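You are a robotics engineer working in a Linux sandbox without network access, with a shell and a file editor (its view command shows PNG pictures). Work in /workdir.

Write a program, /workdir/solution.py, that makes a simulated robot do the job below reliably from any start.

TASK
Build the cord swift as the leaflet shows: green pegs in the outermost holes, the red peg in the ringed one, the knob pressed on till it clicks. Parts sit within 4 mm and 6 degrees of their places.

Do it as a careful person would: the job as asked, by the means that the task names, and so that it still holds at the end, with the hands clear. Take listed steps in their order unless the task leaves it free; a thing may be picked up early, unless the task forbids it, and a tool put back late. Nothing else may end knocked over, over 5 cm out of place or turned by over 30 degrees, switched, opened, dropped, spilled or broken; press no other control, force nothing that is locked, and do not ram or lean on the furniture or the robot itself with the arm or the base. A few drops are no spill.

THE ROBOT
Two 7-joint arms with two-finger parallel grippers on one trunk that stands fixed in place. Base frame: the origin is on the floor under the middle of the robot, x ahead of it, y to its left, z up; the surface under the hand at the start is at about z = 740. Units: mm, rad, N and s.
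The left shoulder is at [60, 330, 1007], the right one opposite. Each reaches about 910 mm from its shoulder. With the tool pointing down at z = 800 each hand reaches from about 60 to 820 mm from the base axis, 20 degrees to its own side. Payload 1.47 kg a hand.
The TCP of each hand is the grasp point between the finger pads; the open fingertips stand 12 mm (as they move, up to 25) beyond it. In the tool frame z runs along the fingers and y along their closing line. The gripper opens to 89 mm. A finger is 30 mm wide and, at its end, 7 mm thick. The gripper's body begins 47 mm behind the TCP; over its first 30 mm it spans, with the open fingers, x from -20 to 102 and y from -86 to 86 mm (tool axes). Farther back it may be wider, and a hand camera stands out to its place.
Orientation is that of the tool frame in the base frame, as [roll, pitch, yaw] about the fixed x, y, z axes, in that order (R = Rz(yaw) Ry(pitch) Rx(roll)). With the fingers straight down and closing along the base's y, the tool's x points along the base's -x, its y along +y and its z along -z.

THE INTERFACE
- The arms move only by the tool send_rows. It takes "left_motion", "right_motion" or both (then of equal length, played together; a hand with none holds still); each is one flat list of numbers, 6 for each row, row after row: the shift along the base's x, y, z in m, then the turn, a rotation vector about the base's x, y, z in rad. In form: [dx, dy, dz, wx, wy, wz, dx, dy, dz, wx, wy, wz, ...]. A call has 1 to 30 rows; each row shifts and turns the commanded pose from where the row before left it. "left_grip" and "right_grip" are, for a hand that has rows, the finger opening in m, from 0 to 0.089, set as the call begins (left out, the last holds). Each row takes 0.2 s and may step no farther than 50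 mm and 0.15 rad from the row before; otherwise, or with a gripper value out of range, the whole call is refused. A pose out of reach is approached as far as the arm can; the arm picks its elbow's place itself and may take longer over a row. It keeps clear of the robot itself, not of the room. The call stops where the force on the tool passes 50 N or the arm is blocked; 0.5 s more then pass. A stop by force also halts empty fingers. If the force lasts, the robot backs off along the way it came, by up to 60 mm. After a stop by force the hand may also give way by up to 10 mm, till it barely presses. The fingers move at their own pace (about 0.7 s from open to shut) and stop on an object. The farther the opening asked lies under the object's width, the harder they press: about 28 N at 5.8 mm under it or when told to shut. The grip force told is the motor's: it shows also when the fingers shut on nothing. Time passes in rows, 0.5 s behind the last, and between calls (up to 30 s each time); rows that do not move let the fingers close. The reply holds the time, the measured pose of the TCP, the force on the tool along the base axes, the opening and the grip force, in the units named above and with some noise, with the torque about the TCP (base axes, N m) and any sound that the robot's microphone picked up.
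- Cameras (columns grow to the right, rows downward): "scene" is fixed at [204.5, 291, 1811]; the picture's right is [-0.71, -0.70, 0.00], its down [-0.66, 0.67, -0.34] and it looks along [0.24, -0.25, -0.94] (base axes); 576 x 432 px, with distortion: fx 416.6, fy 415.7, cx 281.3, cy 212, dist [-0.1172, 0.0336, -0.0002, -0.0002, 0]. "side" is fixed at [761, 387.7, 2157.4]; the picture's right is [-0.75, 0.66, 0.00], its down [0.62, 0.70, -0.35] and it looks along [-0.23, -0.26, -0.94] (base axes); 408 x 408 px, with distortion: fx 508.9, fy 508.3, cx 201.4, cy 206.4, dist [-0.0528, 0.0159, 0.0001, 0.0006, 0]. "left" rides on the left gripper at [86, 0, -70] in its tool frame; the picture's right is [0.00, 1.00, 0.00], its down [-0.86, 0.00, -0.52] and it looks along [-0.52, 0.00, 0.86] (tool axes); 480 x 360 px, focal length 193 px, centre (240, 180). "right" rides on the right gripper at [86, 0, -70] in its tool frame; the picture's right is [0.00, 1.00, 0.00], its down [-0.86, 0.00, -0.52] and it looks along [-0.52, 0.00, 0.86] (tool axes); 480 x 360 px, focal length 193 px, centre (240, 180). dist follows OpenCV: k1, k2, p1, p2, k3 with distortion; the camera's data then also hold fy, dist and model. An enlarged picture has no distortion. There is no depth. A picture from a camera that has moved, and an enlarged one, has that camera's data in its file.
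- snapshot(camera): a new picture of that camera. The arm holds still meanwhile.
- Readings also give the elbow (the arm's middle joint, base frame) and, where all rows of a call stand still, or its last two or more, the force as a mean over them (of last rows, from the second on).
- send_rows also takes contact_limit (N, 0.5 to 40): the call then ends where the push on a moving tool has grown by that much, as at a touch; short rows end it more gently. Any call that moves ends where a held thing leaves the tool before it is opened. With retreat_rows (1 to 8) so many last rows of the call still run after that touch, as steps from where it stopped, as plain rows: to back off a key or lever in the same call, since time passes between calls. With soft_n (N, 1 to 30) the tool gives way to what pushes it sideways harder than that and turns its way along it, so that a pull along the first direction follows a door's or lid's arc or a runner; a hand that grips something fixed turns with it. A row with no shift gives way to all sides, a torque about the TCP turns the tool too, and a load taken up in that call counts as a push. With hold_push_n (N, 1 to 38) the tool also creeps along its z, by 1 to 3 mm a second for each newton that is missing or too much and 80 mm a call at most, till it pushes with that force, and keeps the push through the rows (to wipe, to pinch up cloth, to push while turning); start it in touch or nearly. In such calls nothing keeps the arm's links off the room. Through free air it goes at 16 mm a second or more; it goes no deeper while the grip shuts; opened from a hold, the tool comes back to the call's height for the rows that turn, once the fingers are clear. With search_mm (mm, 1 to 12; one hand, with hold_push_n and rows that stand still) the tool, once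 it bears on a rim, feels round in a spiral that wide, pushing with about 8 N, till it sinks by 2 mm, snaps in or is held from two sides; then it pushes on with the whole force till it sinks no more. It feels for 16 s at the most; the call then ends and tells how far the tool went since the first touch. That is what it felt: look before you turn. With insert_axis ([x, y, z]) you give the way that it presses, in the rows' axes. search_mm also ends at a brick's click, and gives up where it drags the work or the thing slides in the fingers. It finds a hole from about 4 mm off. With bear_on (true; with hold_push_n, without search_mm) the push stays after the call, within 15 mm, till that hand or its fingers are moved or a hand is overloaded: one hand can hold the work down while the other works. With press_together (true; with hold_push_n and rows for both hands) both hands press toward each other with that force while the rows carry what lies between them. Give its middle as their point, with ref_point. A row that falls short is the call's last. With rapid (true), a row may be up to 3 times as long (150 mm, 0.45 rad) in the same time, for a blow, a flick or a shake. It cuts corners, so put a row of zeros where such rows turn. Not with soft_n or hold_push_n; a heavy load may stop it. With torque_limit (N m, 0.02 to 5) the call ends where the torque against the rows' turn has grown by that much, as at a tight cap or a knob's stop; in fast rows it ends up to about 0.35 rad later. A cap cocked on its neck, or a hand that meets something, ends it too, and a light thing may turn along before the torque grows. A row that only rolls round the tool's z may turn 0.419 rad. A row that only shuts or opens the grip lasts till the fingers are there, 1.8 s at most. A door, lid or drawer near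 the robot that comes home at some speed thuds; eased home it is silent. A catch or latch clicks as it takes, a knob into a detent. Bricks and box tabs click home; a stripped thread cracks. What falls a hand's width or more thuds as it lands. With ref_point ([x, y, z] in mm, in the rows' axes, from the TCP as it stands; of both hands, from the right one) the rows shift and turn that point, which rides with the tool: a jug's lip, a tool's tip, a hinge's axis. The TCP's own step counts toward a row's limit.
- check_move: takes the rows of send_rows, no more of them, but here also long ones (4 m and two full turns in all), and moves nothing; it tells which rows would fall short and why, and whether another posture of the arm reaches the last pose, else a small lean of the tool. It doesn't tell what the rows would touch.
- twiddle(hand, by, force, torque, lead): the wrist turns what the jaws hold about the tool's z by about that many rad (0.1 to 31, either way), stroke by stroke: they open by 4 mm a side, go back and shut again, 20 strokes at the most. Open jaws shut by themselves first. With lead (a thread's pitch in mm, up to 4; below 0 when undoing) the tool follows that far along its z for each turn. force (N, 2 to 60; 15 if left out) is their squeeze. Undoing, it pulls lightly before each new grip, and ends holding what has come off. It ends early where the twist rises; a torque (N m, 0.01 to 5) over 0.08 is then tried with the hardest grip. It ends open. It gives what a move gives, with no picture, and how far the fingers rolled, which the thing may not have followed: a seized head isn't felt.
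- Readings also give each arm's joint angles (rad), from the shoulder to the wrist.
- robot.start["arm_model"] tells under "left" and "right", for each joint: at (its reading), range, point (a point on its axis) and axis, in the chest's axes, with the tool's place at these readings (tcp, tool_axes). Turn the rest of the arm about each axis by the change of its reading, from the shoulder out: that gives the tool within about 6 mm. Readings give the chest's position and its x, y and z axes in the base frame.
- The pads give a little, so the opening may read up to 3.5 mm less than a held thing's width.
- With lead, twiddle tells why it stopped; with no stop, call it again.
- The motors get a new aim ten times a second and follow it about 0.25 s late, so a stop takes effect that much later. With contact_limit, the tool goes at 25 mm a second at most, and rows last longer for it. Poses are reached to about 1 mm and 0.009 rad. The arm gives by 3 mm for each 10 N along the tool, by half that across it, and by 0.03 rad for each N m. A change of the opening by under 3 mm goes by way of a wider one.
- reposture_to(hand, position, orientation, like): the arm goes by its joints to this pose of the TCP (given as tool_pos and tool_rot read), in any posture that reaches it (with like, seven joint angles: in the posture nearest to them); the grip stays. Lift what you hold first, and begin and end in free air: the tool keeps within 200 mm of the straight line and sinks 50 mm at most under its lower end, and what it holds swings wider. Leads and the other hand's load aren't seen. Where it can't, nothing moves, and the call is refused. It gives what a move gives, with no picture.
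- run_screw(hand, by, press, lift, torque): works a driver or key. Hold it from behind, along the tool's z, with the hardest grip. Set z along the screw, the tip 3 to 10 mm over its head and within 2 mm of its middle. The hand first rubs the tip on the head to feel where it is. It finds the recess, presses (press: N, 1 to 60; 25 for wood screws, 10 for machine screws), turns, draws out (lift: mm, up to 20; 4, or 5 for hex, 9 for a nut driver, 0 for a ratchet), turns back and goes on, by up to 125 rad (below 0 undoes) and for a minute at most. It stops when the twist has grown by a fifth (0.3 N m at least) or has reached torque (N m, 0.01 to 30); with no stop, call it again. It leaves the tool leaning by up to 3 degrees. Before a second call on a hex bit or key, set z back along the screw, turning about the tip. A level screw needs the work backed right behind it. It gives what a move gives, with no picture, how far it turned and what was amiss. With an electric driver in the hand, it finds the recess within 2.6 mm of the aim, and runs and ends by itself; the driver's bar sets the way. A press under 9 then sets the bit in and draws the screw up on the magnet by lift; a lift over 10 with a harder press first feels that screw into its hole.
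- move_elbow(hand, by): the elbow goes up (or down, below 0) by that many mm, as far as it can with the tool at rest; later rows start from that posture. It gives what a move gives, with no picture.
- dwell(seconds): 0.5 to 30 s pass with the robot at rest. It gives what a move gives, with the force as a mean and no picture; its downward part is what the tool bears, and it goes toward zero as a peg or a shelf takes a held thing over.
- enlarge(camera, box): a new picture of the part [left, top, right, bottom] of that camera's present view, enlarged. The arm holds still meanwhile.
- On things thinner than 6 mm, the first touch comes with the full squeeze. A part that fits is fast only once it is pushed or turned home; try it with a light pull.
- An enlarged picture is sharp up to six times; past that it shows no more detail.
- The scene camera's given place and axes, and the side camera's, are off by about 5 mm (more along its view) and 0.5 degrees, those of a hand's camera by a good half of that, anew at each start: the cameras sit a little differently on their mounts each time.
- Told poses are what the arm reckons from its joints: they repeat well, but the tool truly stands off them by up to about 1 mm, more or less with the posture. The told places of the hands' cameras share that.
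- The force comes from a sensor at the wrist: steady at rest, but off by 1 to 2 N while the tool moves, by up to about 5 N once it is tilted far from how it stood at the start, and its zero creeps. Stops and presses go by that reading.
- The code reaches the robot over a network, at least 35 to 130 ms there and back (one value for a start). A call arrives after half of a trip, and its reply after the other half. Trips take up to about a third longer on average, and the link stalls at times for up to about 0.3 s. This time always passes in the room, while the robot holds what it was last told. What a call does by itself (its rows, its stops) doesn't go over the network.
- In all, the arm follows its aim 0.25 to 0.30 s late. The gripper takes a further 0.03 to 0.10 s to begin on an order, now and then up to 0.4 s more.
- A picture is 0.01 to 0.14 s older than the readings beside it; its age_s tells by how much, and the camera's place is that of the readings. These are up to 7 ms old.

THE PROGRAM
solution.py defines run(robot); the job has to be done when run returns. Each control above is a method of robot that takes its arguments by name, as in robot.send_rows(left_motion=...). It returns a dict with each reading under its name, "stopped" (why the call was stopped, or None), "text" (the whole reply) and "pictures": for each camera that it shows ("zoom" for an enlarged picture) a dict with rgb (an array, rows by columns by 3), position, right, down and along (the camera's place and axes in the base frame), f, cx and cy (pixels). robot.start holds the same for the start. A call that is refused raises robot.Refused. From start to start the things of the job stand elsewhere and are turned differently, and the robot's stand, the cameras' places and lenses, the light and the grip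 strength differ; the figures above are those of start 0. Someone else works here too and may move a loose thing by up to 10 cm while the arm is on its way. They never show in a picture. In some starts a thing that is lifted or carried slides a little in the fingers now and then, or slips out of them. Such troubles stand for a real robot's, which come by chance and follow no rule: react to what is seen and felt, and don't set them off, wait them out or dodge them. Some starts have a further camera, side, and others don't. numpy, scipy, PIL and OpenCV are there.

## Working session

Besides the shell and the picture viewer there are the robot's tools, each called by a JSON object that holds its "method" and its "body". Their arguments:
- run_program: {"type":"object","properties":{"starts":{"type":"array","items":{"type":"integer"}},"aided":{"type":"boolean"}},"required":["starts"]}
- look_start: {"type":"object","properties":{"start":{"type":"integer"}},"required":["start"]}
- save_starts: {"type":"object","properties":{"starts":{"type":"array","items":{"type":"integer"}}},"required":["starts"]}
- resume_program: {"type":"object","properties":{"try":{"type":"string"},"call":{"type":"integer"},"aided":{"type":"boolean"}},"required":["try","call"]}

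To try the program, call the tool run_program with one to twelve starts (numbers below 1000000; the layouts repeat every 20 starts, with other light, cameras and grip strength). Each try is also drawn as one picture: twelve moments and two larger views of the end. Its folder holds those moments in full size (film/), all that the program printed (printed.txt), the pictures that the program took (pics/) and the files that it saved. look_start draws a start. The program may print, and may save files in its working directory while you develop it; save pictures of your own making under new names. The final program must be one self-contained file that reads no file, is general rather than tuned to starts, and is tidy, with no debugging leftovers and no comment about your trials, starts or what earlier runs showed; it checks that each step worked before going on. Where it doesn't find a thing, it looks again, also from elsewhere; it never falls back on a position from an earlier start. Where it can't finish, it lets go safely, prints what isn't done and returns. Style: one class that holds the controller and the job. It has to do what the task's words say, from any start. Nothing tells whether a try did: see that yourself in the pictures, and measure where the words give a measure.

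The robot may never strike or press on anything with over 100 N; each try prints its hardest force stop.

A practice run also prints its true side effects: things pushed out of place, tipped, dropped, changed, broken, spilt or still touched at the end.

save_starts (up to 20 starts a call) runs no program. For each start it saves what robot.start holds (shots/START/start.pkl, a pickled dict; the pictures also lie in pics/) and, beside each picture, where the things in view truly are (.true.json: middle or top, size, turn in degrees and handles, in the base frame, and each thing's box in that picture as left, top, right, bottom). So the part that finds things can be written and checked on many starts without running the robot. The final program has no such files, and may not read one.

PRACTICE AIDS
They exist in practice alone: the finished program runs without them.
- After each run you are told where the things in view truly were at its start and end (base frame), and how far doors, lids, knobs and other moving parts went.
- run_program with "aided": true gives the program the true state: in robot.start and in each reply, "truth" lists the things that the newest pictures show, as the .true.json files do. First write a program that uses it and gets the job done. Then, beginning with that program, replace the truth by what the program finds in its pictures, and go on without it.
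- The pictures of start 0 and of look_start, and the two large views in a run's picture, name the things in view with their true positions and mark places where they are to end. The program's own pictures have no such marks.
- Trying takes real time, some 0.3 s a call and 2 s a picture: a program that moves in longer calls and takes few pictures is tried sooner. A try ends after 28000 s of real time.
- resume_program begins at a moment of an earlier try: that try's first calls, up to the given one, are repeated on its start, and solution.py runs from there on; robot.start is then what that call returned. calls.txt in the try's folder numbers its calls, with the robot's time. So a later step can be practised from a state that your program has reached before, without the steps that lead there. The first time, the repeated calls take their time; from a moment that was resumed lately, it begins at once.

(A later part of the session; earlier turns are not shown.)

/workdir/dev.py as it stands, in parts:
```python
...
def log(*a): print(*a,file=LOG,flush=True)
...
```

{"method": "run_program", "body": {"starts": [0,1,2,3,4,7,8,9,10,11,12,13], "aided": true}}

```text
start 0: the program ran to its end; ended at 202 s after 128 calls; force stops 0; side effects: swift axle is still touched; picture: runs/014_start0/film.png
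truly, at the start (base frame, mm): pale swift foot middle [485.0, 78.0, 754.0], turned 155.0 degrees; dark swift foot middle [437.0, 223.0, 754.0], turned -11.0 degrees; white spacer middle [296.0, 41.0, 750.0], turned 30.0 degrees; pale swift arm middle [566.0, 397.0, 750.0], turned -33.0 degrees; dark swift arm middle [435.0, -177.0, 750.0], turned 11.0 degrees; long green peg middle [450.0, -278.0, 803.0], turned -95.0 degrees; long green peg middle [498.0, -282.0, 803.0], turned -95.0 degrees; long green peg middle [593.0, -290.0, 803.0], turned -95.0 degrees; long green peg middle [641.0, -294.0, 803.0], turned -95.0 degrees; short red peg middle [545.0, -286.0, 778.0], turned -95.0 degrees; brass collar middle [254.0, -352.0, 745.0], turned -178.0 degrees; steel axle middle [689.0, -298.0, 792.0], turned -95.0 degrees; yellow ball knob middle [387.0, -375.0, 754.0], turned 74.0 degrees; cord swift leaflet middle [759.0, 49.0, 873.0], turned -89.0 degrees; peg block middle [569.0, -288.0, 754.0], turned -5.0 degrees
truly, at the end (base frame, mm): pale swift foot middle [435.0, 69.0, 754.0], turned 149.0 degrees; dark swift foot middle [435.0, 69.0, 754.0], turned 59.0 degrees; white spacer middle [296.0, 41.0, 750.0], turned 30.0 degrees; pale swift arm middle [566.0, 397.0, 750.0], turned -33.0 degrees; dark swift arm middle [435.0, -177.0, 750.0], turned 11.0 degrees; long green peg middle [450.0, -278.0, 803.0], turned -95.0 degrees; long green peg middle [498.0, -282.0, 803.0], turned -95.0 degrees; long green peg middle [593.0, -290.0, 803.0], turned -95.0 degrees; long green peg middle [641.0, -294.0, 803.0], turned -95.0 degrees; short red peg middle [545.0, -286.0, 778.0], turned -95.0 degrees; brass collar middle [254.0, -352.0, 745.0], turned -178.0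 degrees; steel axle middle [436.0, 70.0, 819.0], turned -46.0 degrees; yellow ball knob middle [387.0, -375.0, 754.0], turned 74.0 degrees; cord swift leaflet middle [759.0, 49.0, 873.0], turned -89.0 degrees; peg block middle [569.0, -288.0, 754.0], turned -5.0 degrees
trouble: the axle does not go on #128
in leave
    raise RuntimeError(f"the {name} does not go on")
RuntimeError: the axle does not go on

start 1: the program ran to its end; ended at 345 s after 243 calls; force stops 0; side effects: swift peg is still touched; picture: runs/014_start1/film.png
truly, at the start (base frame, mm): pale swift foot middle [706.0, -16.0, 754.0], turned -176.0 degrees; dark swift foot middle [598.0, 224.0, 754.0], turned 6.0 degrees; white spacer middle [746.0, 125.0, 750.0], turned 178.0 degrees; pale swift arm middle [720.0, 392.0, 750.0], turned -22.0 degrees; dark swift arm middle [655.0, -146.0, 750.0], turned -10.0 degrees; long green peg middle [484.0, -255.0, 803.0], turned -107.0 degrees; long green peg middle [530.0, -269.0, 803.0], turned -107.0 degrees; long green peg middle [622.0, -298.0, 803.0], turned -107.0 degrees; long green peg middle [668.0, -312.0, 803.0], turned -107.0 degrees; short red peg middle [576.0, -283.0, 778.0], turned -107.0 degrees; brass collar middle [522.0, 146.0, 745.0], turned -67.0 degrees; steel axle middle [714.0, -326.0, 792.0], turned -107.0 degrees; yellow ball knob middle [627.0, 53.0, 754.0], turned -49.0 degrees; peg block middle [599.0, -291.0, 754.0], turned -17.0 degrees
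truly, at the end (base frame, mm): pale swift foot middle [593.0, -86.0, 754.0], turned -150.0 degrees; dark swift foot middle [593.0, -86.0, 754.0], turned -60.0 degrees; white spacer middle [594.0, -87.0, 778.0], turned 133.0 degrees; pale swift arm middle [594.0, -87.0, 798.0], turned 30.0 degrees; dark swift arm middle [594.0, -87.0, 798.0], turned -60.0 degrees; long green peg middle [484.0, -255.0, 869.0], turned -107.0 degrees; long green peg middle [530.0, -269.0, 803.0], turned -107.0 degrees; long green peg middle [622.0, -298.0, 803.0], turned -107.0 degrees; long green peg middle [668.0, -312.0, 803.0], turned -107.0 degrees; short red peg middle [576.0, -283.0, 778.0], turned -107.0 degrees; brass collar middle [594.0, -87.0, 813.0], turned -97.0 degrees; steel axle middle [594.0, -86.0, 787.0], turned -61.0 degrees; yellow ball knob middle [594.0, -86.0, 833.0], turned -19.0 degrees; peg block middle [599.0, -291.0, 754.0], turned -17.0 degrees
trouble: the left arm did not get where it was sent #243
{hand} arm did not get where it was sent")
RuntimeError: the left arm did not get where it was sent

start 2: the program ran to its end; ended at 452 s after 333 calls; force stops 0; side effects: swift peg is still touched; picture: runs/014_start2/film.png
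truly, at the start (base frame, mm): pale swift foot middle [651.0, 76.0, 754.0], turned -82.0 degrees; dark swift foot middle [651.0, 543.0, 754.0], turned -1.0 degrees; white spacer middle [612.0, 347.0, 750.0], turned -174.0 degrees; pale swift arm middle [656.0, 452.0, 750.0], turned 10.0 degrees; dark swift arm middle [749.0, 59.0, 750.0], turned -89.0 degrees; long green peg middle [490.0, -205.0, 803.0], turned -109.0 degrees; long green peg middle [536.0, -220.0, 803.0], turned -109.0 degrees; long green peg middle [627.0, -251.0, 803.0], turned -109.0 degrees; long green peg middle [672.0, -266.0, 803.0], turned -109.0 degrees; short red peg middle [581.0, -235.0, 778.0], turned -109.0 degrees; brass collar middle [619.0, -116.0, 745.0], turned -100.0 degrees; steel axle middle [717.0, -281.0, 792.0], turned -109.0 degrees; yellow ball knob middle [552.0, -11.0, 754.0], turned 12.0 degrees; peg block middle [604.0, -243.0, 754.0], turned -19.0 degrees
truly, at the end (base frame, mm): pale swift foot middle [595.0, 31.0, 771.0], turned 60.0 degrees; dark swift foot middle [595.0, 31.0, 771.0], turned -30.0 degrees; white spacer middle [590.0, 32.0, 795.0], turned 157.0 degrees; pale swift arm middle [586.0, 32.0, 817.0], turned 64.0 degrees; dark swift arm middle [585.0, 32.0, 819.0], turned -28.0 degrees; long green peg middle [643.0, 177.0, 880.0], turned -105.0 degrees; long green peg middle [502.0, -110.0, 852.0], turned -84.0 degrees; long green peg middle [705.0, -35.0, 912.0], turned -62.0 degrees; long green peg middle [433.0, 107.0, 821.0], turned -74.0 degrees; short red peg middle [647.0, -3.0, 868.0], turned -77.0 degrees; brass collar middle [582.0, 33.0, 833.0], turned -84.0 degrees; steel axle middle [588.0, 32.0, 807.0], turned -63.0 degrees;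 yellow ball knob middle [578.0, 33.0, 852.0], turned -20.0 degrees; peg block middle [604.0, -243.0, 754.0], turned -19.0 degrees; cord swift leaflet middle [932.0, 77.0, 873.0], turned -75.0 degrees
trouble: the dark arm is not where it was #333
e RuntimeError(f"the {support} is not where it was")
RuntimeError: the dark arm is not where it was

start 3: the program ran to its end; ended at 486 s after 347 calls; force stops 0; side effects: swift peg is still touched; swift peg does not stay where it was left; picture: runs/014_start3/film.png
truly, at the start (base frame, mm): pale swift foot middle [652.0, 164.0, 754.0], turned 3.0 degrees; dark swift foot middle [657.0, 269.0, 754.0], turned -3.0 degrees; white spacer middle [487.0, 69.0, 750.0], turned -28.0 degrees; pale swift arm middle [705.0, 440.0, 750.0], turned -177.0 degrees; dark swift arm middle [678.0, -163.0, 750.0], turned -4.0 degrees; long green peg middle [506.0, -243.0, 803.0], turned -89.0 degrees; long green peg middle [554.0, -242.0, 803.0], turned -89.0 degrees; long green peg middle [650.0, -241.0, 803.0], turned -89.0 degrees; long green peg middle [698.0, -241.0, 803.0], turned -89.0 degrees; short red peg middle [602.0, -242.0, 778.0], turned -89.0 degrees; brass collar middle [796.0, 52.0, 745.0], turned -25.0 degrees; steel axle middle [746.0, -240.0, 792.0], turned -89.0 degrees; yellow ball knob middle [533.0, -383.0, 754.0], turned -172.0 degrees; peg block middle [626.0, -241.0, 754.0], turned 1.0 degrees
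truly, at the end (base frame, mm): pale swift foot middle [595.0, 18.0, 774.0], turned 46.0 degrees; dark swift foot middle [594.0, 18.0, 774.0], turned -45.0 degrees; white spacer middle [589.0, 19.0, 798.0], turned -25.0 degrees; pale swift arm middle [585.0, 21.0, 818.0], turned -129.0 degrees; dark swift arm middle [585.0, 21.0, 820.0], turned -41.0 degrees; long green peg middle [671.0, 149.0, 883.0], turned -52.0 degrees; long green peg middle [471.0, -99.0, 852.0], turned -52.0 degrees; long green peg middle [685.0, -70.0, 916.0], turned -75.0 degrees; long green peg middle [452.0, 128.0, 821.0], turned -53.0 degrees; short red peg middle [636.0, -26.0, 870.0], turned -118.0 degrees; brass collar middle [581.0, 22.0, 835.0], turned 28.0 degrees; steel axle middle [587.0, 20.0, 809.0], turned -54.0 degrees; yellow ball knob middle [577.0, 24.0, 854.0], turned -109.0 degrees; peg block middle [626.0, -242.0, 754.0], turned 1.0 degrees; cord swift leaflet middle [984.0, 65.0, 873.0], turned -93.0 degrees
trouble: the dark arm is not where it was #347
e RuntimeError(f"the {support} is not where it was")
RuntimeError: the dark arm is not where it was

start 4: the program ran to its end; ended at 519 s after 365 calls; force stops 0; side effects: swift peg is still touched; picture: runs/014_start4/film.png
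truly, at the start (base frame, mm): pale swift foot middle [512.0, 41.0, 754.0], turned -88.0 degrees; dark swift foot middle [477.0, 271.0, 754.0], turned -4.0 degrees; white spacer middle [328.0, 19.0, 750.0], turned -178.0 degrees; pale swift arm middle [488.0, 422.0, 750.0], turned 171.0 degrees; dark swift arm middle [420.0, 41.0, 750.0], turned -80.0 degrees; long green peg middle [429.0, -265.0, 803.0], turned -107.0 degrees; long green peg middle [475.0, -279.0, 803.0], turned -107.0 degrees; long green peg middle [567.0, -307.0, 803.0], turned -107.0 degrees; long green peg middle [613.0, -322.0, 803.0], turned -107.0 degrees; short red peg middle [521.0, -293.0, 778.0], turned -107.0 degrees; brass collar middle [502.0, 340.0, 745.0], turned 60.0 degrees; steel axle middle [659.0, -336.0, 792.0], turned -107.0 degrees; yellow ball knob middle [621.0, -49.0, 754.0], turned 0.0 degrees; peg block middle [544.0, -300.0, 754.0], turned -17.0 degrees
truly, at the end (base frame, mm): pale swift foot middle [486.0, -17.0, 754.0], turned -59.0 degrees; dark swift foot middle [486.0, -17.0, 754.0], turned 31.0 degrees; white spacer middle [487.0, -17.0, 778.0], turned 167.0 degrees; pale swift arm middle [487.0, -17.0, 798.0], turned 120.0 degrees; dark swift arm middle [487.0, -17.0, 798.0], turned 30.0 degrees; long green peg middle [567.0, -155.0, 849.0], turned -71.0 degrees; long green peg middle [407.0, 122.0, 849.0], turned -61.0 degrees; long green peg middle [625.0, 63.0, 849.0], turned -71.0 degrees; long green peg middle [405.0, -64.0, 815.0], turned -59.0 degrees; short red peg middle [540.0, 14.0, 851.0], turned -73.0 degrees; brass collar middle [487.0, -17.0, 813.0], turned -11.0 degrees; steel axle middle [487.0, -17.0, 787.0], turned -70.0 degrees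; yellow ball knob middle [487.0, -16.0, 834.0], turned -37.0 degrees; cord swift leaflet middle [792.0, 69.0, 873.0], turned -83.0 degrees; peg block middle [544.0, -300.0, 754.0], turned -17.0 degrees
trouble: the red peg does not go on #365
leave
    raise RuntimeError(f"the {name} does not go on")
RuntimeError: the red peg does not go on

start 7: the program ran to its end; ended at 463 s after 330 calls; force stops 0; side effects: swift peg is still touched; swift peg does not stay where it was left; swift arm high does not stay where it was left; swift collar does not stay where it was left; picture: runs/014_start7/film.png
truly, at the start (base frame, mm): pale swift foot middle [613.0, 0.0, 754.0], turned 66.0 degrees; dark swift foot middle [501.0, 221.0, 754.0], turned -1.0 degrees; white spacer middle [486.0, -149.0, 750.0], turned -80.0 degrees; pale swift arm middle [568.0, 334.0, 750.0], turned 170.0 degrees; dark swift arm middle [679.0, -262.0, 750.0], turned 8.0 degrees; long green peg middle [514.0, -367.0, 803.0], turned -115.0 degrees; long green peg middle [558.0, -388.0, 803.0], turned -115.0 degrees; long green peg middle [644.0, -429.0, 803.0], turned -115.0 degrees; long green peg middle [688.0, -450.0, 803.0], turned -115.0 degrees; short red peg middle [601.0, -408.0, 778.0], turned -115.0 degrees; brass collar middle [492.0, 23.0, 745.0], turned 40.0 degrees; steel axle middle [731.0, -470.0, 792.0], turned -115.0 degrees; yellow ball knob middle [406.0, 85.0, 754.0], turned 83.0 degrees; peg block middle [623.0, -419.0, 754.0], turned -25.0 degrees; cord swift leaflet middle [850.0, 52.0, 873.0], turned -97.0 degrees
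truly, at the end (base frame, mm): pale swift foot middle [524.0, -128.0, 754.0], turned 60.0 degrees; dark swift foot middle [525.0, -128.0, 754.0], turned -30.0 degrees; white spacer middle [527.0, -127.0, 778.0], turned -51.0 degrees; pale swift arm middle [526.0, -126.0, 798.0], turned 60.0 degrees; dark swift arm middle [523.0, -126.0, 828.0], turned -31.0 degrees; long green peg middle [446.0, -265.0, 849.0], turned -80.0 degrees; long green peg middle [607.0, 12.0, 849.0], turned -64.0 degrees; long green peg middle [648.0, -205.0, 904.0], turned -74.0 degrees; long green peg middle [378.0, -41.0, 851.0], turned -65.0 degrees; short red peg middle [588.0, -167.0, 867.0], turned -88.0 degrees; brass collar middle [521.0, -126.0, 843.0], turned 54.0 degrees; steel axle middle [524.0, -126.0, 818.0], turned -63.0 degrees; yellow ball knob middle [520.0, -126.0, 864.0], turned 66.0 degrees; peg block middle [623.0, -419.0, 754.0], turned -25.0 degrees; cord swift leaflet middle [850.0, 52.0, 873.0], turned -97.0 degrees
trouble: the dark arm is not where it was #330
e RuntimeError(f"the {support} is not where it was")
RuntimeError: the dark arm is not where it was

start 8: the program ran to its end; ended at 186 s after 114 calls; force stops 0; side effects: none; picture: runs/014_start8/film.png
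truly, at the start (base frame, mm): pale swift foot middle [668.0, 14.0, 754.0], turned 54.0 degrees; dark swift foot middle [710.0, 278.0, 754.0], turned 4.0 degrees; white spacer middle [513.0, 239.0, 750.0], turned -50.0 degrees; pale swift arm middle [732.0, 417.0, 750.0], turned 15.0 degrees; dark swift arm middle [634.0, -226.0, 750.0], turned 0.0 degrees; long green peg middle [489.0, -289.0, 803.0], turned -90.0 degrees; long green peg middle [537.0, -290.0, 803.0], turned -90.0 degrees; long green peg middle [633.0, -290.0, 803.0], turned -90.0 degrees; long green peg middle [681.0, -290.0, 803.0], turned -90.0 degrees; short red peg middle [585.0, -290.0, 778.0], turned -90.0 degrees; brass collar middle [656.0, 178.0, 745.0], turned -156.0 degrees; steel axle middle [729.0, -290.0, 792.0], turned -90.0 degrees; yellow ball knob middle [816.0, -45.0, 754.0], turned -151.0 degrees
truly, at the end (base frame, mm): pale swift foot middle [577.0, -27.0, 754.0], turned -45.0 degrees; dark swift foot middle [577.0, -27.0, 754.0], turned 45.0 degrees; white spacer middle [513.0, 239.0, 750.0], turned -50.0 degrees; pale swift arm middle [732.0, 417.0, 750.0], turned 15.0 degrees; dark swift arm middle [634.0, -226.0, 750.0], turned 0.0 degrees; long green peg middle [489.0, -289.0, 803.0], turned -90.0 degrees; long green peg middle [537.0, -290.0, 803.0], turned -90.0 degrees; long green peg middle [633.0, -290.0, 803.0], turned -90.0 degrees; long green peg middle [681.0, -290.0, 803.0], turned -90.0 degrees; short red peg middle [585.0, -290.0, 778.0], turned -90.0 degrees; brass collar middle [656.0, 178.0, 745.0], turned -156.0 degrees; steel axle middle [559.0, -91.0, 758.0], turned 128.0 degrees; yellow ball knob middle [816.0, -45.0, 754.0], turned -151.0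 degrees; peg block middle [609.0, -290.0, 754.0], turned 0.0 degrees
trouble: the axle is not in the fingers #93
aise RuntimeError(f"the {name} is not in the fingers")
RuntimeError: the axle is not in the fingers

start 9: the program ran to its end; ended at 497 s after 344 calls; force stops 0; side effects: swift peg is still touched; swift peg does not stay where it was left; swift foot does not stay where it was left; swift arm low does not stay where it was left; swift arm high does not stay where it was left; swift base does not stay where it was left; picture: runs/014_start9/film.png
truly, at the start (base frame, mm): pale swift foot middle [570.0, -126.0, 754.0], turned -162.0 degrees; dark swift foot middle [652.0, 261.0, 754.0], turned -6.0 degrees; white spacer middle [634.0, 48.0, 750.0], turned -66.0 degrees; pale swift arm middle [525.0, 393.0, 750.0], turned -15.0 degrees; dark swift arm middle [580.0, -233.0, 750.0], turned 3.0 degrees; long green peg middle [462.0, -310.0, 803.0], turned -108.0 degrees; long green peg middle [508.0, -325.0, 803.0], turned -108.0 degrees; long green peg middle [599.0, -355.0, 803.0], turned -108.0 degrees; long green peg middle [644.0, -370.0, 803.0], turned -108.0 degrees; short red peg middle [553.0, -340.0, 778.0], turned -108.0 degrees; brass collar middle [561.0, 89.0, 745.0], turned -77.0 degrees; steel axle middle [690.0, -385.0, 792.0], turned -108.0 degrees; yellow ball knob middle [418.0, 60.0, 754.0], turned 80.0 degrees
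truly, at the end (base frame, mm): pale swift foot middle [521.0, -20.0, 770.0], turned 180.0 degrees; dark swift foot middle [521.0, -20.0, 770.0], turned -90.0 degrees; white spacer middle [518.0, -24.0, 794.0], turned -20.0 degrees; pale swift arm middle [516.0, -27.0, 815.0], turned -4.0 degrees; dark swift arm middle [516.0, -28.0, 817.0], turned 87.0 degrees; long green peg middle [734.0, -88.0, 747.0], turned -40.0 degrees; long green peg middle [351.0, -27.0, 849.0], turned -59.0 degrees; long green peg middle [518.0, 111.0, 908.0], turned -51.0 degrees; long green peg middle [503.0, -197.0, 823.0], turned -86.0 degrees; short red peg middle [516.0, 45.0, 868.0], turned -59.0 degrees; brass collar middle [514.0, -31.0, 832.0], turned -115.0 degrees; steel axle middle [517.0, -26.0, 803.0], turned -58.0 degrees; yellow ball knob middle [513.0, -35.0, 850.0], turned 65.0 degrees; cord swift leaflet middle [911.0, 10.0, 873.0], turned -90.0 degrees; peg block middle [576.0, -347.0, 754.0], turned -18.0 degrees
trouble: the dark arm is not where it was #344
e RuntimeError(f"the {support} is not where it was")
RuntimeError: the dark arm is not where it was

start 10: the program ran to its end; ended at 473 s after 342 calls; force stops 0; side effects: swift peg is still touched; picture: runs/014_start10/film.png
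truly, at the start (base frame, mm): pale swift foot middle [486.0, 182.0, 754.0], turned 177.0 degrees; dark swift foot middle [518.0, 303.0, 754.0], turned -14.0 degrees; white spacer middle [312.0, 264.0, 750.0], turned -74.0 degrees; pale swift arm middle [487.0, 495.0, 750.0], turned 141.0 degrees; dark swift arm middle [569.0, -23.0, 750.0], turned -127.0 degrees; long green peg middle [285.0, -238.0, 803.0], turned -87.0 degrees; long green peg middle [333.0, -235.0, 803.0], turned -87.0 degrees; long green peg middle [429.0, -231.0, 803.0], turned -87.0 degrees; long green peg middle [477.0, -229.0, 803.0], turned -87.0 degrees; short red peg middle [381.0, -233.0, 778.0], turned -87.0 degrees; brass collar middle [379.0, -113.0, 745.0], turned -122.0 degrees; steel axle middle [525.0, -226.0, 792.0], turned -87.0 degrees; yellow ball knob middle [423.0, -351.0, 754.0], turned 145.0 degrees; peg block middle [405.0, -232.0, 754.0], turned 3.0 degrees; cord swift leaflet middle [811.0, 128.0, 873.0], turned -90.0 degrees
truly, at the end (base frame, mm): pale swift foot middle [413.0, 66.0, 754.0], turned -135.0 degrees; dark swift foot middle [414.0, 66.0, 754.0], turned -45.0 degrees; white spacer middle [414.0, 66.0, 778.0], turned -89.0 degrees; pale swift arm middle [414.0, 66.0, 798.0], turned -135.0 degrees; dark swift arm middle [414.0, 66.0, 798.0], turned -45.0 degrees; long green peg middle [527.0, 179.0, 849.0], turned -101.0 degrees; long green peg middle [302.0, -48.0, 849.0], turned -56.0 degrees; long green peg middle [528.0, -47.0, 849.0], turned -78.0 degrees; long green peg middle [358.0, 119.0, 815.0], turned 44.0 degrees; short red peg middle [459.0, 22.0, 853.0], turned -78.0 degrees; brass collar middle [414.0, 66.0, 813.0], turned -120.0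 degrees; yellow ball knob middle [414.0, 66.0, 834.0], turned 158.0 degrees; peg block middle [405.0, -232.0, 754.0], turned 3.0 degrees; cord swift leaflet middle [811.0, 128.0, 873.0], turned -90.0 degrees
trouble: the red peg does not go on #342
leave
    raise RuntimeError(f"the {name} does not go on")
RuntimeError: the red peg does not go on

start 11: the program ran to its end; ended at 521 s after 344 calls; force stops 0; side effects: none; picture: runs/014_start11/film.png
truly, at the start (base frame, mm): pale swift foot middle [567.0, 178.0, 754.0], turned 173.0 degrees; dark swift foot middle [612.0, 301.0, 754.0], turned 2.0 degrees; white spacer middle [581.0, 28.0, 750.0], turned 69.0 degrees; pale swift arm middle [577.0, 395.0, 750.0], turned 4.0 degrees; dark swift arm middle [658.0, -130.0, 750.0], turned -21.0 degrees; long green peg middle [468.0, -314.0, 803.0], turned -76.0 degrees; long green peg middle [514.0, -303.0, 803.0], turned -76.0 degrees; long green peg middle [608.0, -279.0, 803.0], turned -76.0 degrees; long green peg middle [654.0, -267.0, 803.0], turned -76.0 degrees; short red peg middle [561.0, -291.0, 778.0], turned -76.0 degrees; brass collar middle [486.0, 19.0, 745.0], turned 143.0 degrees; steel axle middle [701.0, -256.0, 792.0], turned -76.0 degrees; yellow ball knob middle [697.0, 11.0, 754.0], turned 36.0 degrees; peg block middle [584.0, -285.0, 754.0], turned 14.0 degrees; cord swift leaflet middle [916.0, 180.0, 873.0], turned -90.0 degrees
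truly, at the end (base frame, mm): pale swift foot middle [529.0, 50.0, 754.0], turned -135.0 degrees; dark swift foot middle [529.0, 51.0, 754.0], turned -45.0 degrees; white spacer middle [530.0, 50.0, 778.0], turned 100.0 degrees; pale swift arm middle [530.0, 50.0, 798.0], turned 46.0 degrees; dark swift arm middle [530.0, 50.0, 798.0], turned -44.0 degrees; long green peg middle [468.0, -314.0, 803.0], turned -76.0 degrees; long green peg middle [514.0, -303.0, 803.0], turned -76.0 degrees; long green peg middle [608.0, -279.0, 803.0], turned -76.0 degrees; long green peg middle [654.0, -267.0, 803.0], turned -76.0 degrees; short red peg middle [561.0, -291.0, 778.0], turned -76.0 degrees; brass collar middle [530.0, 50.0, 813.0], turned 127.0 degrees; steel axle middle [530.0, 51.0, 787.0], turned -45.0 degrees; yellow ball knob middle [530.0, 51.0, 833.0], turned 37.0 degrees; peg block middle [584.0, -285.0, 754.0], turned 14.0 degrees
trouble: the left arm did not get where it was sent #251
trouble: the left arm did not get where it was sent #275
trouble: the left arm did not get where it was sent #299
trouble: the left arm did not get where it was sent #323
{hand} arm did not get where it was sent")
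RuntimeError: the left arm did not get where it was sent

start 12: the program ran to its end; ended at 298 s after 201 calls; force stops 0; side effects: none; picture: runs/014_start12/film.png
truly, at the start (base frame, mm): pale swift foot middle [522.0, 152.0, 754.0], turned 93.0 degrees; dark swift foot middle [610.0, 330.0, 754.0], turned 0.0 degrees; white spacer middle [417.0, 89.0, 750.0], turned -102.0 degrees; pale swift arm middle [610.0, 458.0, 750.0], turned 1.0 degrees; dark swift arm middle [581.0, -135.0, 750.0], turned 175.0 degrees; long green peg middle [554.0, -221.0, 803.0], turned -100.0 degrees; long green peg middle [602.0, -230.0, 803.0], turned -100.0 degrees; long green peg middle [696.0, -247.0, 803.0], turned -100.0 degrees; long green peg middle [743.0, -256.0, 803.0], turned -100.0 degrees; short red peg middle [649.0, -238.0, 778.0], turned -100.0 degrees; brass collar middle [629.0, 34.0, 745.0], turned 20.0 degrees; steel axle middle [791.0, -264.0, 792.0], turned -100.0 degrees; yellow ball knob middle [755.0, 74.0, 754.0], turned 109.0 degrees
truly, at the end (base frame, mm): pale swift foot middle [548.0, 57.0, 754.0], turned 31.0 degrees; dark swift foot middle [548.0, 57.0, 754.0], turned -59.0 degrees; white spacer middle [548.0, 58.0, 778.0], turned -116.0 degrees; pale swift arm middle [606.0, 464.0, 750.0], turned 1.0 degrees; dark swift arm middle [581.0, -135.0, 750.0], turned 175.0 degrees; long green peg middle [554.0, -221.0, 803.0], turned -100.0 degrees; long green peg middle [602.0, -230.0, 803.0], turned -100.0 degrees; long green peg middle [696.0, -247.0, 803.0], turned -100.0 degrees; long green peg middle [743.0, -256.0, 803.0], turned -100.0 degrees; short red peg middle [649.0, -238.0, 778.0], turned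 -100.0 degrees; brass collar middle [626.0, 237.0, 745.0], turned 6.0 degrees; steel axle middle [548.0, 57.0, 787.0], turned -118.0 degrees; yellow ball knob middle [755.0, 74.0, 754.0], turned 109.0 degrees; peg block middle [672.0, -243.0, 754.0], turned -10.0 degrees
trouble: the dark foot is not where it was #81
trouble: the pale arm is not in the fingers #179
 RuntimeError(f"the {name} is not in the fingers")
RuntimeError: the pale arm is not in the fingers

start 13: the program ran to its end; ended at 304 s after 214 calls; force stops 0; side effects: none; picture: runs/014_start13/film.png
truly, at the start (base frame, mm): pale swift foot middle [514.0, 204.0, 754.0], turned 93.0 degrees; dark swift foot middle [400.0, 237.0, 754.0], turned -88.0 degrees; white spacer middle [592.0, 195.0, 750.0], turned -148.0 degrees; pale swift arm middle [571.0, 453.0, 750.0], turned -13.0 degrees; dark swift arm middle [565.0, -140.0, 750.0], turned -5.0 degrees; long green peg middle [556.0, -248.0, 803.0], turned -88.0 degrees; long green peg middle [604.0, -246.0, 803.0], turned -88.0 degrees; long green peg middle [700.0, -244.0, 803.0], turned -88.0 degrees; long green peg middle [748.0, -243.0, 803.0], turned -88.0 degrees; short red peg middle [652.0, -245.0, 778.0], turned -88.0 degrees; brass collar middle [717.0, 213.0, 745.0], turned -122.0 degrees; steel axle middle [796.0, -241.0, 792.0], turned -88.0 degrees; yellow ball knob middle [467.0, -30.0, 754.0], turned 128.0 degrees; battery charger middle [687.0, -670.0, 1103.0], turned -90.0 degrees
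truly, at the end (base frame, mm): pale swift foot middle [497.0, 40.0, 754.0], turned -149.0 degrees; dark swift foot middle [497.0, 40.0, 754.0], turned -59.0 degrees; white spacer middle [497.0, 40.0, 778.0], turned -178.0 degrees; pale swift arm middle [497.0, 39.0, 798.0], turned 31.0 degrees; dark swift arm middle [497.0, 39.0, 798.0], turned -59.0 degrees; long green peg middle [556.0, -248.0, 803.0], turned -88.0 degrees; long green peg middle [604.0, -246.0, 803.0], turned -88.0 degrees; long green peg middle [700.0, -244.0, 803.0], turned -88.0 degrees; long green peg middle [748.0, -243.0, 803.0], turned -88.0 degrees; short red peg middle [652.0, -245.0, 778.0], turned -88.0 degrees; brass collar middle [497.0, 39.0, 813.0], turned -121.0 degrees; steel axle middle [497.0, 40.0, 787.0], turned -103.0 degrees; yellow ball knob middle [501.0, -166.0, 754.0], turned 110.0 degrees; peg block middle [676.0, -244.0, 754.0], turned 2.0 degrees; battery charger middle [687.0, -670.0, 1103.0], turned -90.0 degrees
trouble: the knob is not where it was #210
{hand} arm did not get where it was sent")
RuntimeError: the left arm did not get where it was sent
```

```bash
cd /workdir && cat > lg.sh <<'EOF'
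# lg.sh RUN START from-pattern [lines]
awk -v p="$3" 'index($0,p){f=1} f' runs/$1_start$2/log.txt | head -${4:-30} | sed "s/{.contact_limit.: \([0-9.]*\)}/L\1/; s/{.hold_push_n.*}/PUSH/; s/(right hand)://; s/(left hand)://; s/  */ /g; s/\[ /[/g; s/ t=[0-9.]*//; s/ w=/ w/; s/ r=\[[^]]*\] STOP/ STOP/" | cut -c1-${5:-140}
EOF
sh lg.sh 014 10 "LEAVE green peg 3" 52; echo; sh lg.sh 014 2 "LEAVE red peg" 14
```

```text
LEAVE green peg 3 #261
 truth long green peg [514.0, -30.0, 894.0] -68.0 0 [839.0, 949.0]
 fit#67 green peg 3 q=0.98 d=[-0.26 -0.21 -0.05] r=[0.25 -0.12 0. ] at=[513.46 -30.27 838.19] yaw=30.4
 fit#68 other q=0.69 d=[-0.38 -0.41 0. ] r=[-0. 0. 0.15] at=[398.37 81.04 788. ] yaw=-44.1
 fit#69 dark arm q=0.76 d=[0.05 0.11 -0. ] r=[-0. 0. -0.06] at=[398.48 81.08 788. ] yaw=-44.1
 #268 r p=[513.4 -31.3 887.2] F=[0.1 0.8 1.1] w13.9 L3.5 e=[-0.19 -0.95 3.29] STOP row 8 was asked; the commanded pose now lies on the row's
 truth long green peg [514.0, -31.0, 849.0] -78.0 0 [794.0, 904.0]
 fit#70 green peg 3 q=0.78 d=[-0.27 0.79 0. ] r=[0. -0. -0.] at=[512.98 -30.96 782. ] yaw=30.3
TAKE green peg 4 #272 r p=[513.5 -30.5 945.9] F=[-0.4 1.2 -0.3] w26.9 cost 0.0 tilt 0.00 at [0. 0. 104.96]
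 truth long green peg [477.0, -229.0, 803.0] -87.0 0 [748.0, 858.0]
 fit#71 green peg 4 q=0.97 d=[-1.13 -0.19 -0. ] r=[0.24 -0.21 -0. ] at=[477.08 -228.35 748. ] yaw=2.7
 #279 r p=[476.6 -229.1 852.8] F=[-0.4 1.2 -0.2] w13.9 {} e=[0. 0. -0.1] r=[0. 0. 0.] 
LEAVE green peg 4 #280
 truth long green peg [284.0, 193.0, 890.0] -41.0 0 [835.0, 945.0]
 fit#72 green peg 4 q=1.00 d=[-0.27 -0.61 2.42] r=[0.24 -0.16 -0. ] at=[283.28 193.27 835.02] yaw=45.8
 fit#73 other q=0.75 d=[-0.16 0.28 0. ] r=[-0. -0. -0.16] at=[398.56 81.4 788. ] yaw=-44.3
 fit#74 dark arm q=0.80 d=[-0.07 -0.02 -0. ] r=[-0. -0. 0.02] at=[398.5 81.44 788. ] yaw=-44.3
 #288 r p=[284.2 193.9 888.5] F=[-1.2 2. 2.5] w13.7 L3.5 e=[-0.35 0.82 2.12] r=[-0. -0.15 0.19] 
 truth long green peg [286.0, 194.0, 849.0] -38.0 0 [794.0, 904.0]
 fit#75 green peg 4 q=0.77 d=[0.54 -1.46 0. ] r=[0. 0. -0.] at=[285.31 193.33 782. ] yaw=45.9
TAKE red peg #292 l p=[430.1 319.7 1080.1] F=[-0.6 -0.2 -0.3] w39.6 cost 2.4 tilt 0.00 at [0. 0. 57.96]
 truth short red peg [381.0, -233.0, 778.0] -87.0 0 [748.0, 808.0]
 fit#76 red peg q=0.97 d=[-1.75 -0.44 -0. ] r=[0.21 0.09 -0. ] at=[380.58 -233.21 748. ] yaw=2.7
 #301 l p=[381.3 -234.2 806.3] F=[0.1 -0.3 0. ] w13.9 {} e=[0.1 0. 0.2] r=[0.03 -0.05 -0.52] 
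LEAVE red peg #302
 truth short red peg [455.0, 27.0, 868.0] -74.0 0 [838.0, 898.0]
 fit#77 red peg q=0.97 d=[-2.86 0.21 2.75] r=[0.05 0.35 0. ] at=[454.36 27.45 835.28] yaw=15.8
 fit#78 other q=0.78 d=[0.34 0.57 0. ] r=[-0. -0. -0.66] at=[399.14 81.6 788. ] yaw=-44.9
 fit#79 dark arm q=0.87 d=[0.68 -0.07 0. ] r=[0. -0. 0.05] at=[399.57 81.08 788. ] yaw=-44.9
 #309 l p=[458.7 22.2 848.1] F=[-0.3 -0.1 0.2] w13.9 L3.5 e=[0.21 -0.49 8.4 ] STOP row 8 was asked; the commanded pose now lies on the row's
 #310 l p=[459.5 22. 845.8] F=[0.3 -0.2 2.4] w13.9 PUSH e=[0.8 -0.2 -2.3] r=[-0.16 -0. -0.51] 
 #311 l p=[459.6 21.5 845.6] F=[0.4 -0.9 1.7] w13.9 L3.5 e=[1.11 -1.19 5.9 ] STOP row 2 was asked; the commanded pose now lies on the row's 
 #312 l p=[460. 22.2 845.1] F=[1.2 -1.6 3.2] w13.9 PUSH e=[0.4 0.7 -0.5] r=[-0.09 -0.15 0.52] 
 #313 l p=[459.5 22. 845.6] F=[0.7 -1.1 1.5] w13.9 L3.5 e=[1.01 -0.69 5.9 ] STOP row 2 was asked; the commanded pose now lies on the row's l
 truth short red peg [459.0, 22.0, 873.0] -78.0 15 [842.0, 905.0]
 fit#80 red peg q=0.84 d=[-0.86 0.74 1.2 ] r=[0.43 5.8 -0.06] at=[459.55 21.29 839.67] yaw=15.1
 fit#81 other q=0.51 d=[5.16 -0.45 0. ] r=[-0. -0. -0.23] at=[402.91 77.12 788. ] yaw=-45.1
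 fit#82 dark arm q=0.65 d=[0.09 -0.07 0. ] r=[0. -0. 0.05] at=[402.92 77.01 788. ] yaw=-45.1
 #323 l p=[464.1 16.9 861.9] F=[0.8 -1. 1.9] w13.7 L3.5 e=[0.29 -0.58 21.18] STOP row 5 was asked; the commanded pose now lies on the row's 
 #324 l p=[464.7 16.9 860.6] F=[0.4 -0.4 3.4] w13.7 PUSH e=[0.6 0. -1.3] r=[0. 0. 0.] 
 #325 l p=[464.9 16.9 860.8] F=[0. -0.4 2.7] w13.7 L3.5 e=[1.09 -0.58 20.08] STOP row 2 was asked; the commanded pose now lies on the row's 
 #326 l p=[465.1 17.2 860.6] F=[0.8 -0.8 3.2] w13.7 PUSH e=[0.2 0.3 -0.2] r=[0. 0.16 0.13] 
 #327 l p=[464.8 16.9 860.7] F=[-0.5 -0.2 2.6] w13.7 L3.5 e=[0.99 -0.58 19.98] STOP row 3 was asked; the commanded pose now lies on the row'
 truth short red peg [462.0, 19.0, 871.0] -78.0 9 [840.0, 902.0]
 fit#83 red peg q=0.89 d=[1.09 -0.15 2.04] r=[0.11 1.49 -0.01] at=[461.53 18.65 835.44] yaw=15.0
 fit#84 other q=0.60 d=[-2.92 -0.47 0. ] r=[-0. -0. 0.22] at=[400.53 78.74 788. ] yaw=-44.9
 fit#85 dark arm q=0.74 d=[-0.08 -0.06 0. ] r=[0. -0. 0.04] at=[400.43 78.76 788. ] yaw=-44.8
 #337 l p=[462.1 20. 862. ] F=[-0.1 0. 1.4] w13.7 L3.5 e=[0.95 0.22 19.15] STOP row 6 was asked; the commanded pose now lies on the row's li
 #338 l p=[462. 19.9 861.5] F=[0.6 -1. 2.6] w13.7 PUSH e=[-0.1 -0.1 -0.5] r=[-0.16 -0.08 0.01] 
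 #339 l p=[461.8 19.9 861.8] F=[0. -1.2 1.4] w13.7 L3.5 e=[0.65 0.12 18.95] STOP row 2 was asked; the commanded pose now lies on the row's l
 #340 l p=[462.5 19.8 861.3] F=[0.2 -0.1 4.1] w13.7 PUSH e=[0.7 -0.1 -0.5] r=[0.16 0.24 0.01] 
 #341 l p=[462.4 19.5 861.5] F=[-0.5 -0.5 2.3] w13.7 L3.5 e=[1.25 -0.28 18.65] STOP row 3 was asked; the commanded pose now lies on the row'

LEAVE red peg #316
 truth short red peg [644.0, -1.0, 868.0] -75.0 1 [838.0, 898.0]
 fit#80 red peg q=0.98 d=[-0.28 0. 0.26] r=[0.08 0.76 0.01] at=[642.97 -0.32 837.77] yaw=14.7
 fit#81 other q=0.85 d=[0.97 0.28 0. ] r=[0. -0. -0.14] at=[574.43 38.63 788. ] yaw=-30.2
 fit#82 dark arm q=0.80 d=[0.36 -0. -0. ] r=[-0. 0. -0.] at=[574.73 38.45 788. ] yaw=-30.2
 #323 r p=[643.9 -2.2 851.7] F=[0.7 0.1 1.5] w13.9 L3.5 e=[0.4 -0.44 12.45] STOP row 7 was asked; the commanded pose now lies on the row's l
 #324 r p=[643.9 -2.1 850.4] F=[1. -0.1 3.4] w13.9 PUSH e=[0. 0.1 -1.3] r=[0.06 -0. 0.01] 
 #325 r p=[644.4 -2.2 850. ] F=[1.5 -0.5 2.4] w13.9 L3.5 e=[0.9 -0.44 10.75] STOP row 3 was asked; the commanded pose now lies on the row's 
 #326 r p=[644.2 -2. 849.5] F=[1.7 -0.4 3.4] w13.9 PUSH e=[-0.2 0.2 -0.5] r=[0.06 -0. 0.01] 
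 #327 r p=[644.3 -2. 849.8] F=[1.5 -0.5 2.6] w13.9 L3.5 e=[0.8 -0.24 10.55] STOP row 3 was asked; the commanded pose now lies on the row's l
 truth short red peg [647.0, -3.0, 868.0] -77.0 13 [837.0, 899.0]
 fit#83 red peg q=0.89 d=[3.37 0.12 -0.44] r=[-0.09 -3.01 -0.02] at=[644.07 -1.99 839.48] yaw=15.0
 fit#84 other q=0.36 d=[-6.37 -2.05 0. ] r=[0. -0. 0.63] at=[568.19 39.89 788. ] yaw=-29.6
TROUBLE RuntimeError('the dark arm is not where it was') #333
```

```bash
cd /workdir && sh lg.sh 014 0 "TAKE axle" 16; echo; sh lg.sh 014 1 "TAKE green peg 1" 12 200; echo;  sh lg.sh 014 11 "TAKE green peg 1" 8 200; echo; sh lg.sh 014 13 "TROUBLE" 8 200; grep -h -B1 -A1 "TEXT" runs/014_start{8,9,12}/log.txt | grep -v fit | cut -c1-230
```

```text
TAKE axle #76 r p=[410.9 22.6 827.5] F=[-0.2 -0.5 -0.4] w53.2 cost 0.8 tilt 0.00 at [0. 0. 71.85]
 truth steel axle [689.0, -298.0, 792.0] -95.0 0 [748.0, 835.0]
 fit#27 axle q=0.82 d=[-1.2 1.35 0. ] r=[0.08 -0.08 -0. ] at=[688.33 -297.95 748. ] yaw=-4.9
 #85 r p=[688.2 -297.9 820.5] F=[-0.1 -0.2 -0.3] w10.1 {} e=[0. -0.2 -0.2] r=[-0.11 0.01 -0. ] 
LEAVE axle #86
 truth steel axle [439.0, 71.0, 841.0] -45.0 0 [798.0, 885.0]
 fit#28 axle q=0.93 d=[-0.28 -0.26 -1.6 ] r=[0.14 1.44 -0. ] at=[438.5 71.92 799.56] yaw=45.0
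 fit#29 other q=0.90 d=[0.21 0.1 0. ] r=[0. 0. -0.03] at=[438.83 70.82 740. ] yaw=59.7
 fit#30 dark foot q=0.88 d=[-0.01 -0.05 0. ] r=[0. -0. -0.02] at=[438.87 70.79 740. ] yaw=59.6
 #95 r p=[439.7 71.2 815.5] F=[0.3 0.4 0.4] w10.1 L3.5 e=[0.28 0.2 5.25] STOP row 8 was asked; the commanded pose now lies on the row's line
 #96 r p=[439.8 71.2 815.5] F=[-0.4 -0.6 4. ] w10.1 PUSH e=[0.1 0. 0. ] r=[-0.04 0.04 0. ] 
 #97 r p=[439.7 71.1 815.5] F=[0.2 0.3 0.6] w10.1 L3.5 e=[0.28 0.1 5.25] STOP row 2 was asked; the commanded pose now lies on the row's line
 #98 r p=[439.9 71.1 815.5] F=[-1.2 -0.7 4. ] w10.1 PUSH e=[0.2 0. 0. ] r=[-0.08 0.08 -0. ] 
 #99 r p=[439.8 71. 815.5] F=[0. 0.1 0.7] w10.1 L3.5 e=[0.38 -0. 5.25] STOP row 2 was asked; the commanded pose now lies on the row's line, 
 truth steel axle [440.0, 72.0, 840.0] -45.0 2 [796.0, 884.0]
 fit#31 axle q=0.85 d=[0.12 0.09 -0.69] r=[0.07 -0.3 -0. ] at=[439.36 71.55 799.25] yaw=44.8

TAKE green peg 1 #230 l p=[429.6 320.2 1079.6] F=[-0.2 0.3 0.3] w39.7 cost 2.1 tilt 0.45 at [-3.03 0. 109. ]
 truth long green peg [484.0, -255.0, 803.0] -107.0 0 [748.0, 858.0]
 fit#58 green peg 1 q=0.94 d=[1.43 -0.7 -0. ] r=[-0.15 -0.17 0. ] at=[484.72 -255.23 748. ] yaw=-17.0
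 #239 l p=[482.1 -254.2 857.8] F=[-0.9 -0.4 1. ] w13.9 {} e=[-0.1 0. 0.2] r=[0.07 0.04 0.54] 
LEAVE green peg 1 #240
 #241 l p=[481.6 -254.1 923. ] F=[-0.6 -0.1 -0.1] w13.9 {} e=[0.3 -0.1 -69.8] STOP None 
 #242 l p=[481.7 -254.1 923.3] F=[-0.7 0.1 0.1] w13.9 {} e=[0.4 -0.1 -69.5] STOP None 
 #243 l p=[481.7 -254.1 923.2] F=[-0.5 0.1 0. ] w13.9 {} e=[0.4 -0.1 -69.6] STOP None 
TROUBLE RuntimeError('the left arm did not get where it was sent') #243
Traceback (most recent call last):
 File "solution.py", line 1117, in run
 try: B.run()

TAKE green peg 1 #246 l p=[430.4 319.6 1078.6] F=[0.2 0.4 1.1] w39.5 cost 3.1 tilt 0.45 at [0. 3.03 109. ]
 #249 l p=[465. -297.9 921.3] F=[0.2 0.1 1. ] w26.8 {} e=[-1.99 13.38 4.3 ] STOP None 
 #250 l p=[466. -299.6 920.5] F=[0. 0.4 0.7] w26.8 {} e=[-0.99 11.68 3.5 ] STOP None 
 #251 l p=[466. -299.5 920.4] F=[0.1 0.3 0.7] w26.8 {} e=[-0.99 11.78 3.4 ] STOP None 
TROUBLE RuntimeError('the left arm did not get where it was sent') #251
SURVEY #256
 fit#61 block q=0.86 d=[2.14 -0.17 -0. ] r=[0. -0. 1.28] at=[584.12 -284.69 740. ] yaw=14.3
 missing []

TROUBLE RuntimeError('the knob is not where it was') #210
 #212 l p=[418.4 -218.8 843. ] F=[0.2 0.1 -0.2] w44.8 {} e=[-0.6 0.5 -57. ] STOP None 
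 #213 l p=[418.6 -219.3 843.7] F=[0.2 -0.2 -0.1] w44.8 {} e=[-0.4 0. -56.3] STOP None 
 #214 l p=[418.6 -219.3 843.6] F=[0.3 -0.1 -0.3] w44.8 {} e=[-0.4 0. -56.4] STOP None 
Traceback (most recent call last):
 File "solution.py", line 1100, in advance
 try: return super().advance()
 ~~~~~~~~~~~~~~~^^
LEAVE axle #89
    TEXT 91 ['heard: thud']
   #91 t=155.6 r p=[577.5 -25.9 919.3] F=[-0.1  0.   0.1] w=0.0 {} e=[-0.23 -0.09 -0.55] r=[-0.21 -0.05  0.02] STOP row 9 (right hand): the held thing left the tool; the commanded pose is now the measured one 
--
    TEXT 225 ['heard: snap']
   #225 t=340.9 r p=[516.1 -34.6 845.9] F=[-0.5 -0.7  4.5] w=31.3 {'contact_limit': 15} e=[ 0.11 -0.8   2.26] r=[0.03 0.12 0.08]  
--
    TEXT 245 ['heard: pop']
   #245 t=366.1 r p=[679.2 -35.7 899. ] F=[-0.1  0.5  0.6] w=13.9 {'contact_limit': 3.5} e=[ 0.44 -0.59 11.68] r=[ 0.11 -0.19 -0.06] STOP row 8 (right hand):  was asked; the commanded pose now lies on the row's line, as far along 
--
   #249 t=373.9 r p=[679.6 -34.8 892.3] F=[0.1 0.5 3.7] w=13.9 {'contact_limit': 3.5} e=[0.84 0.31 4.98] r=[-0.07 -0.1   0.05] STOP row 2 (right hand):  was asked; the commanded pose now lies on the row's line, as far along as the
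    TEXT 250 ['heard: thud']
```

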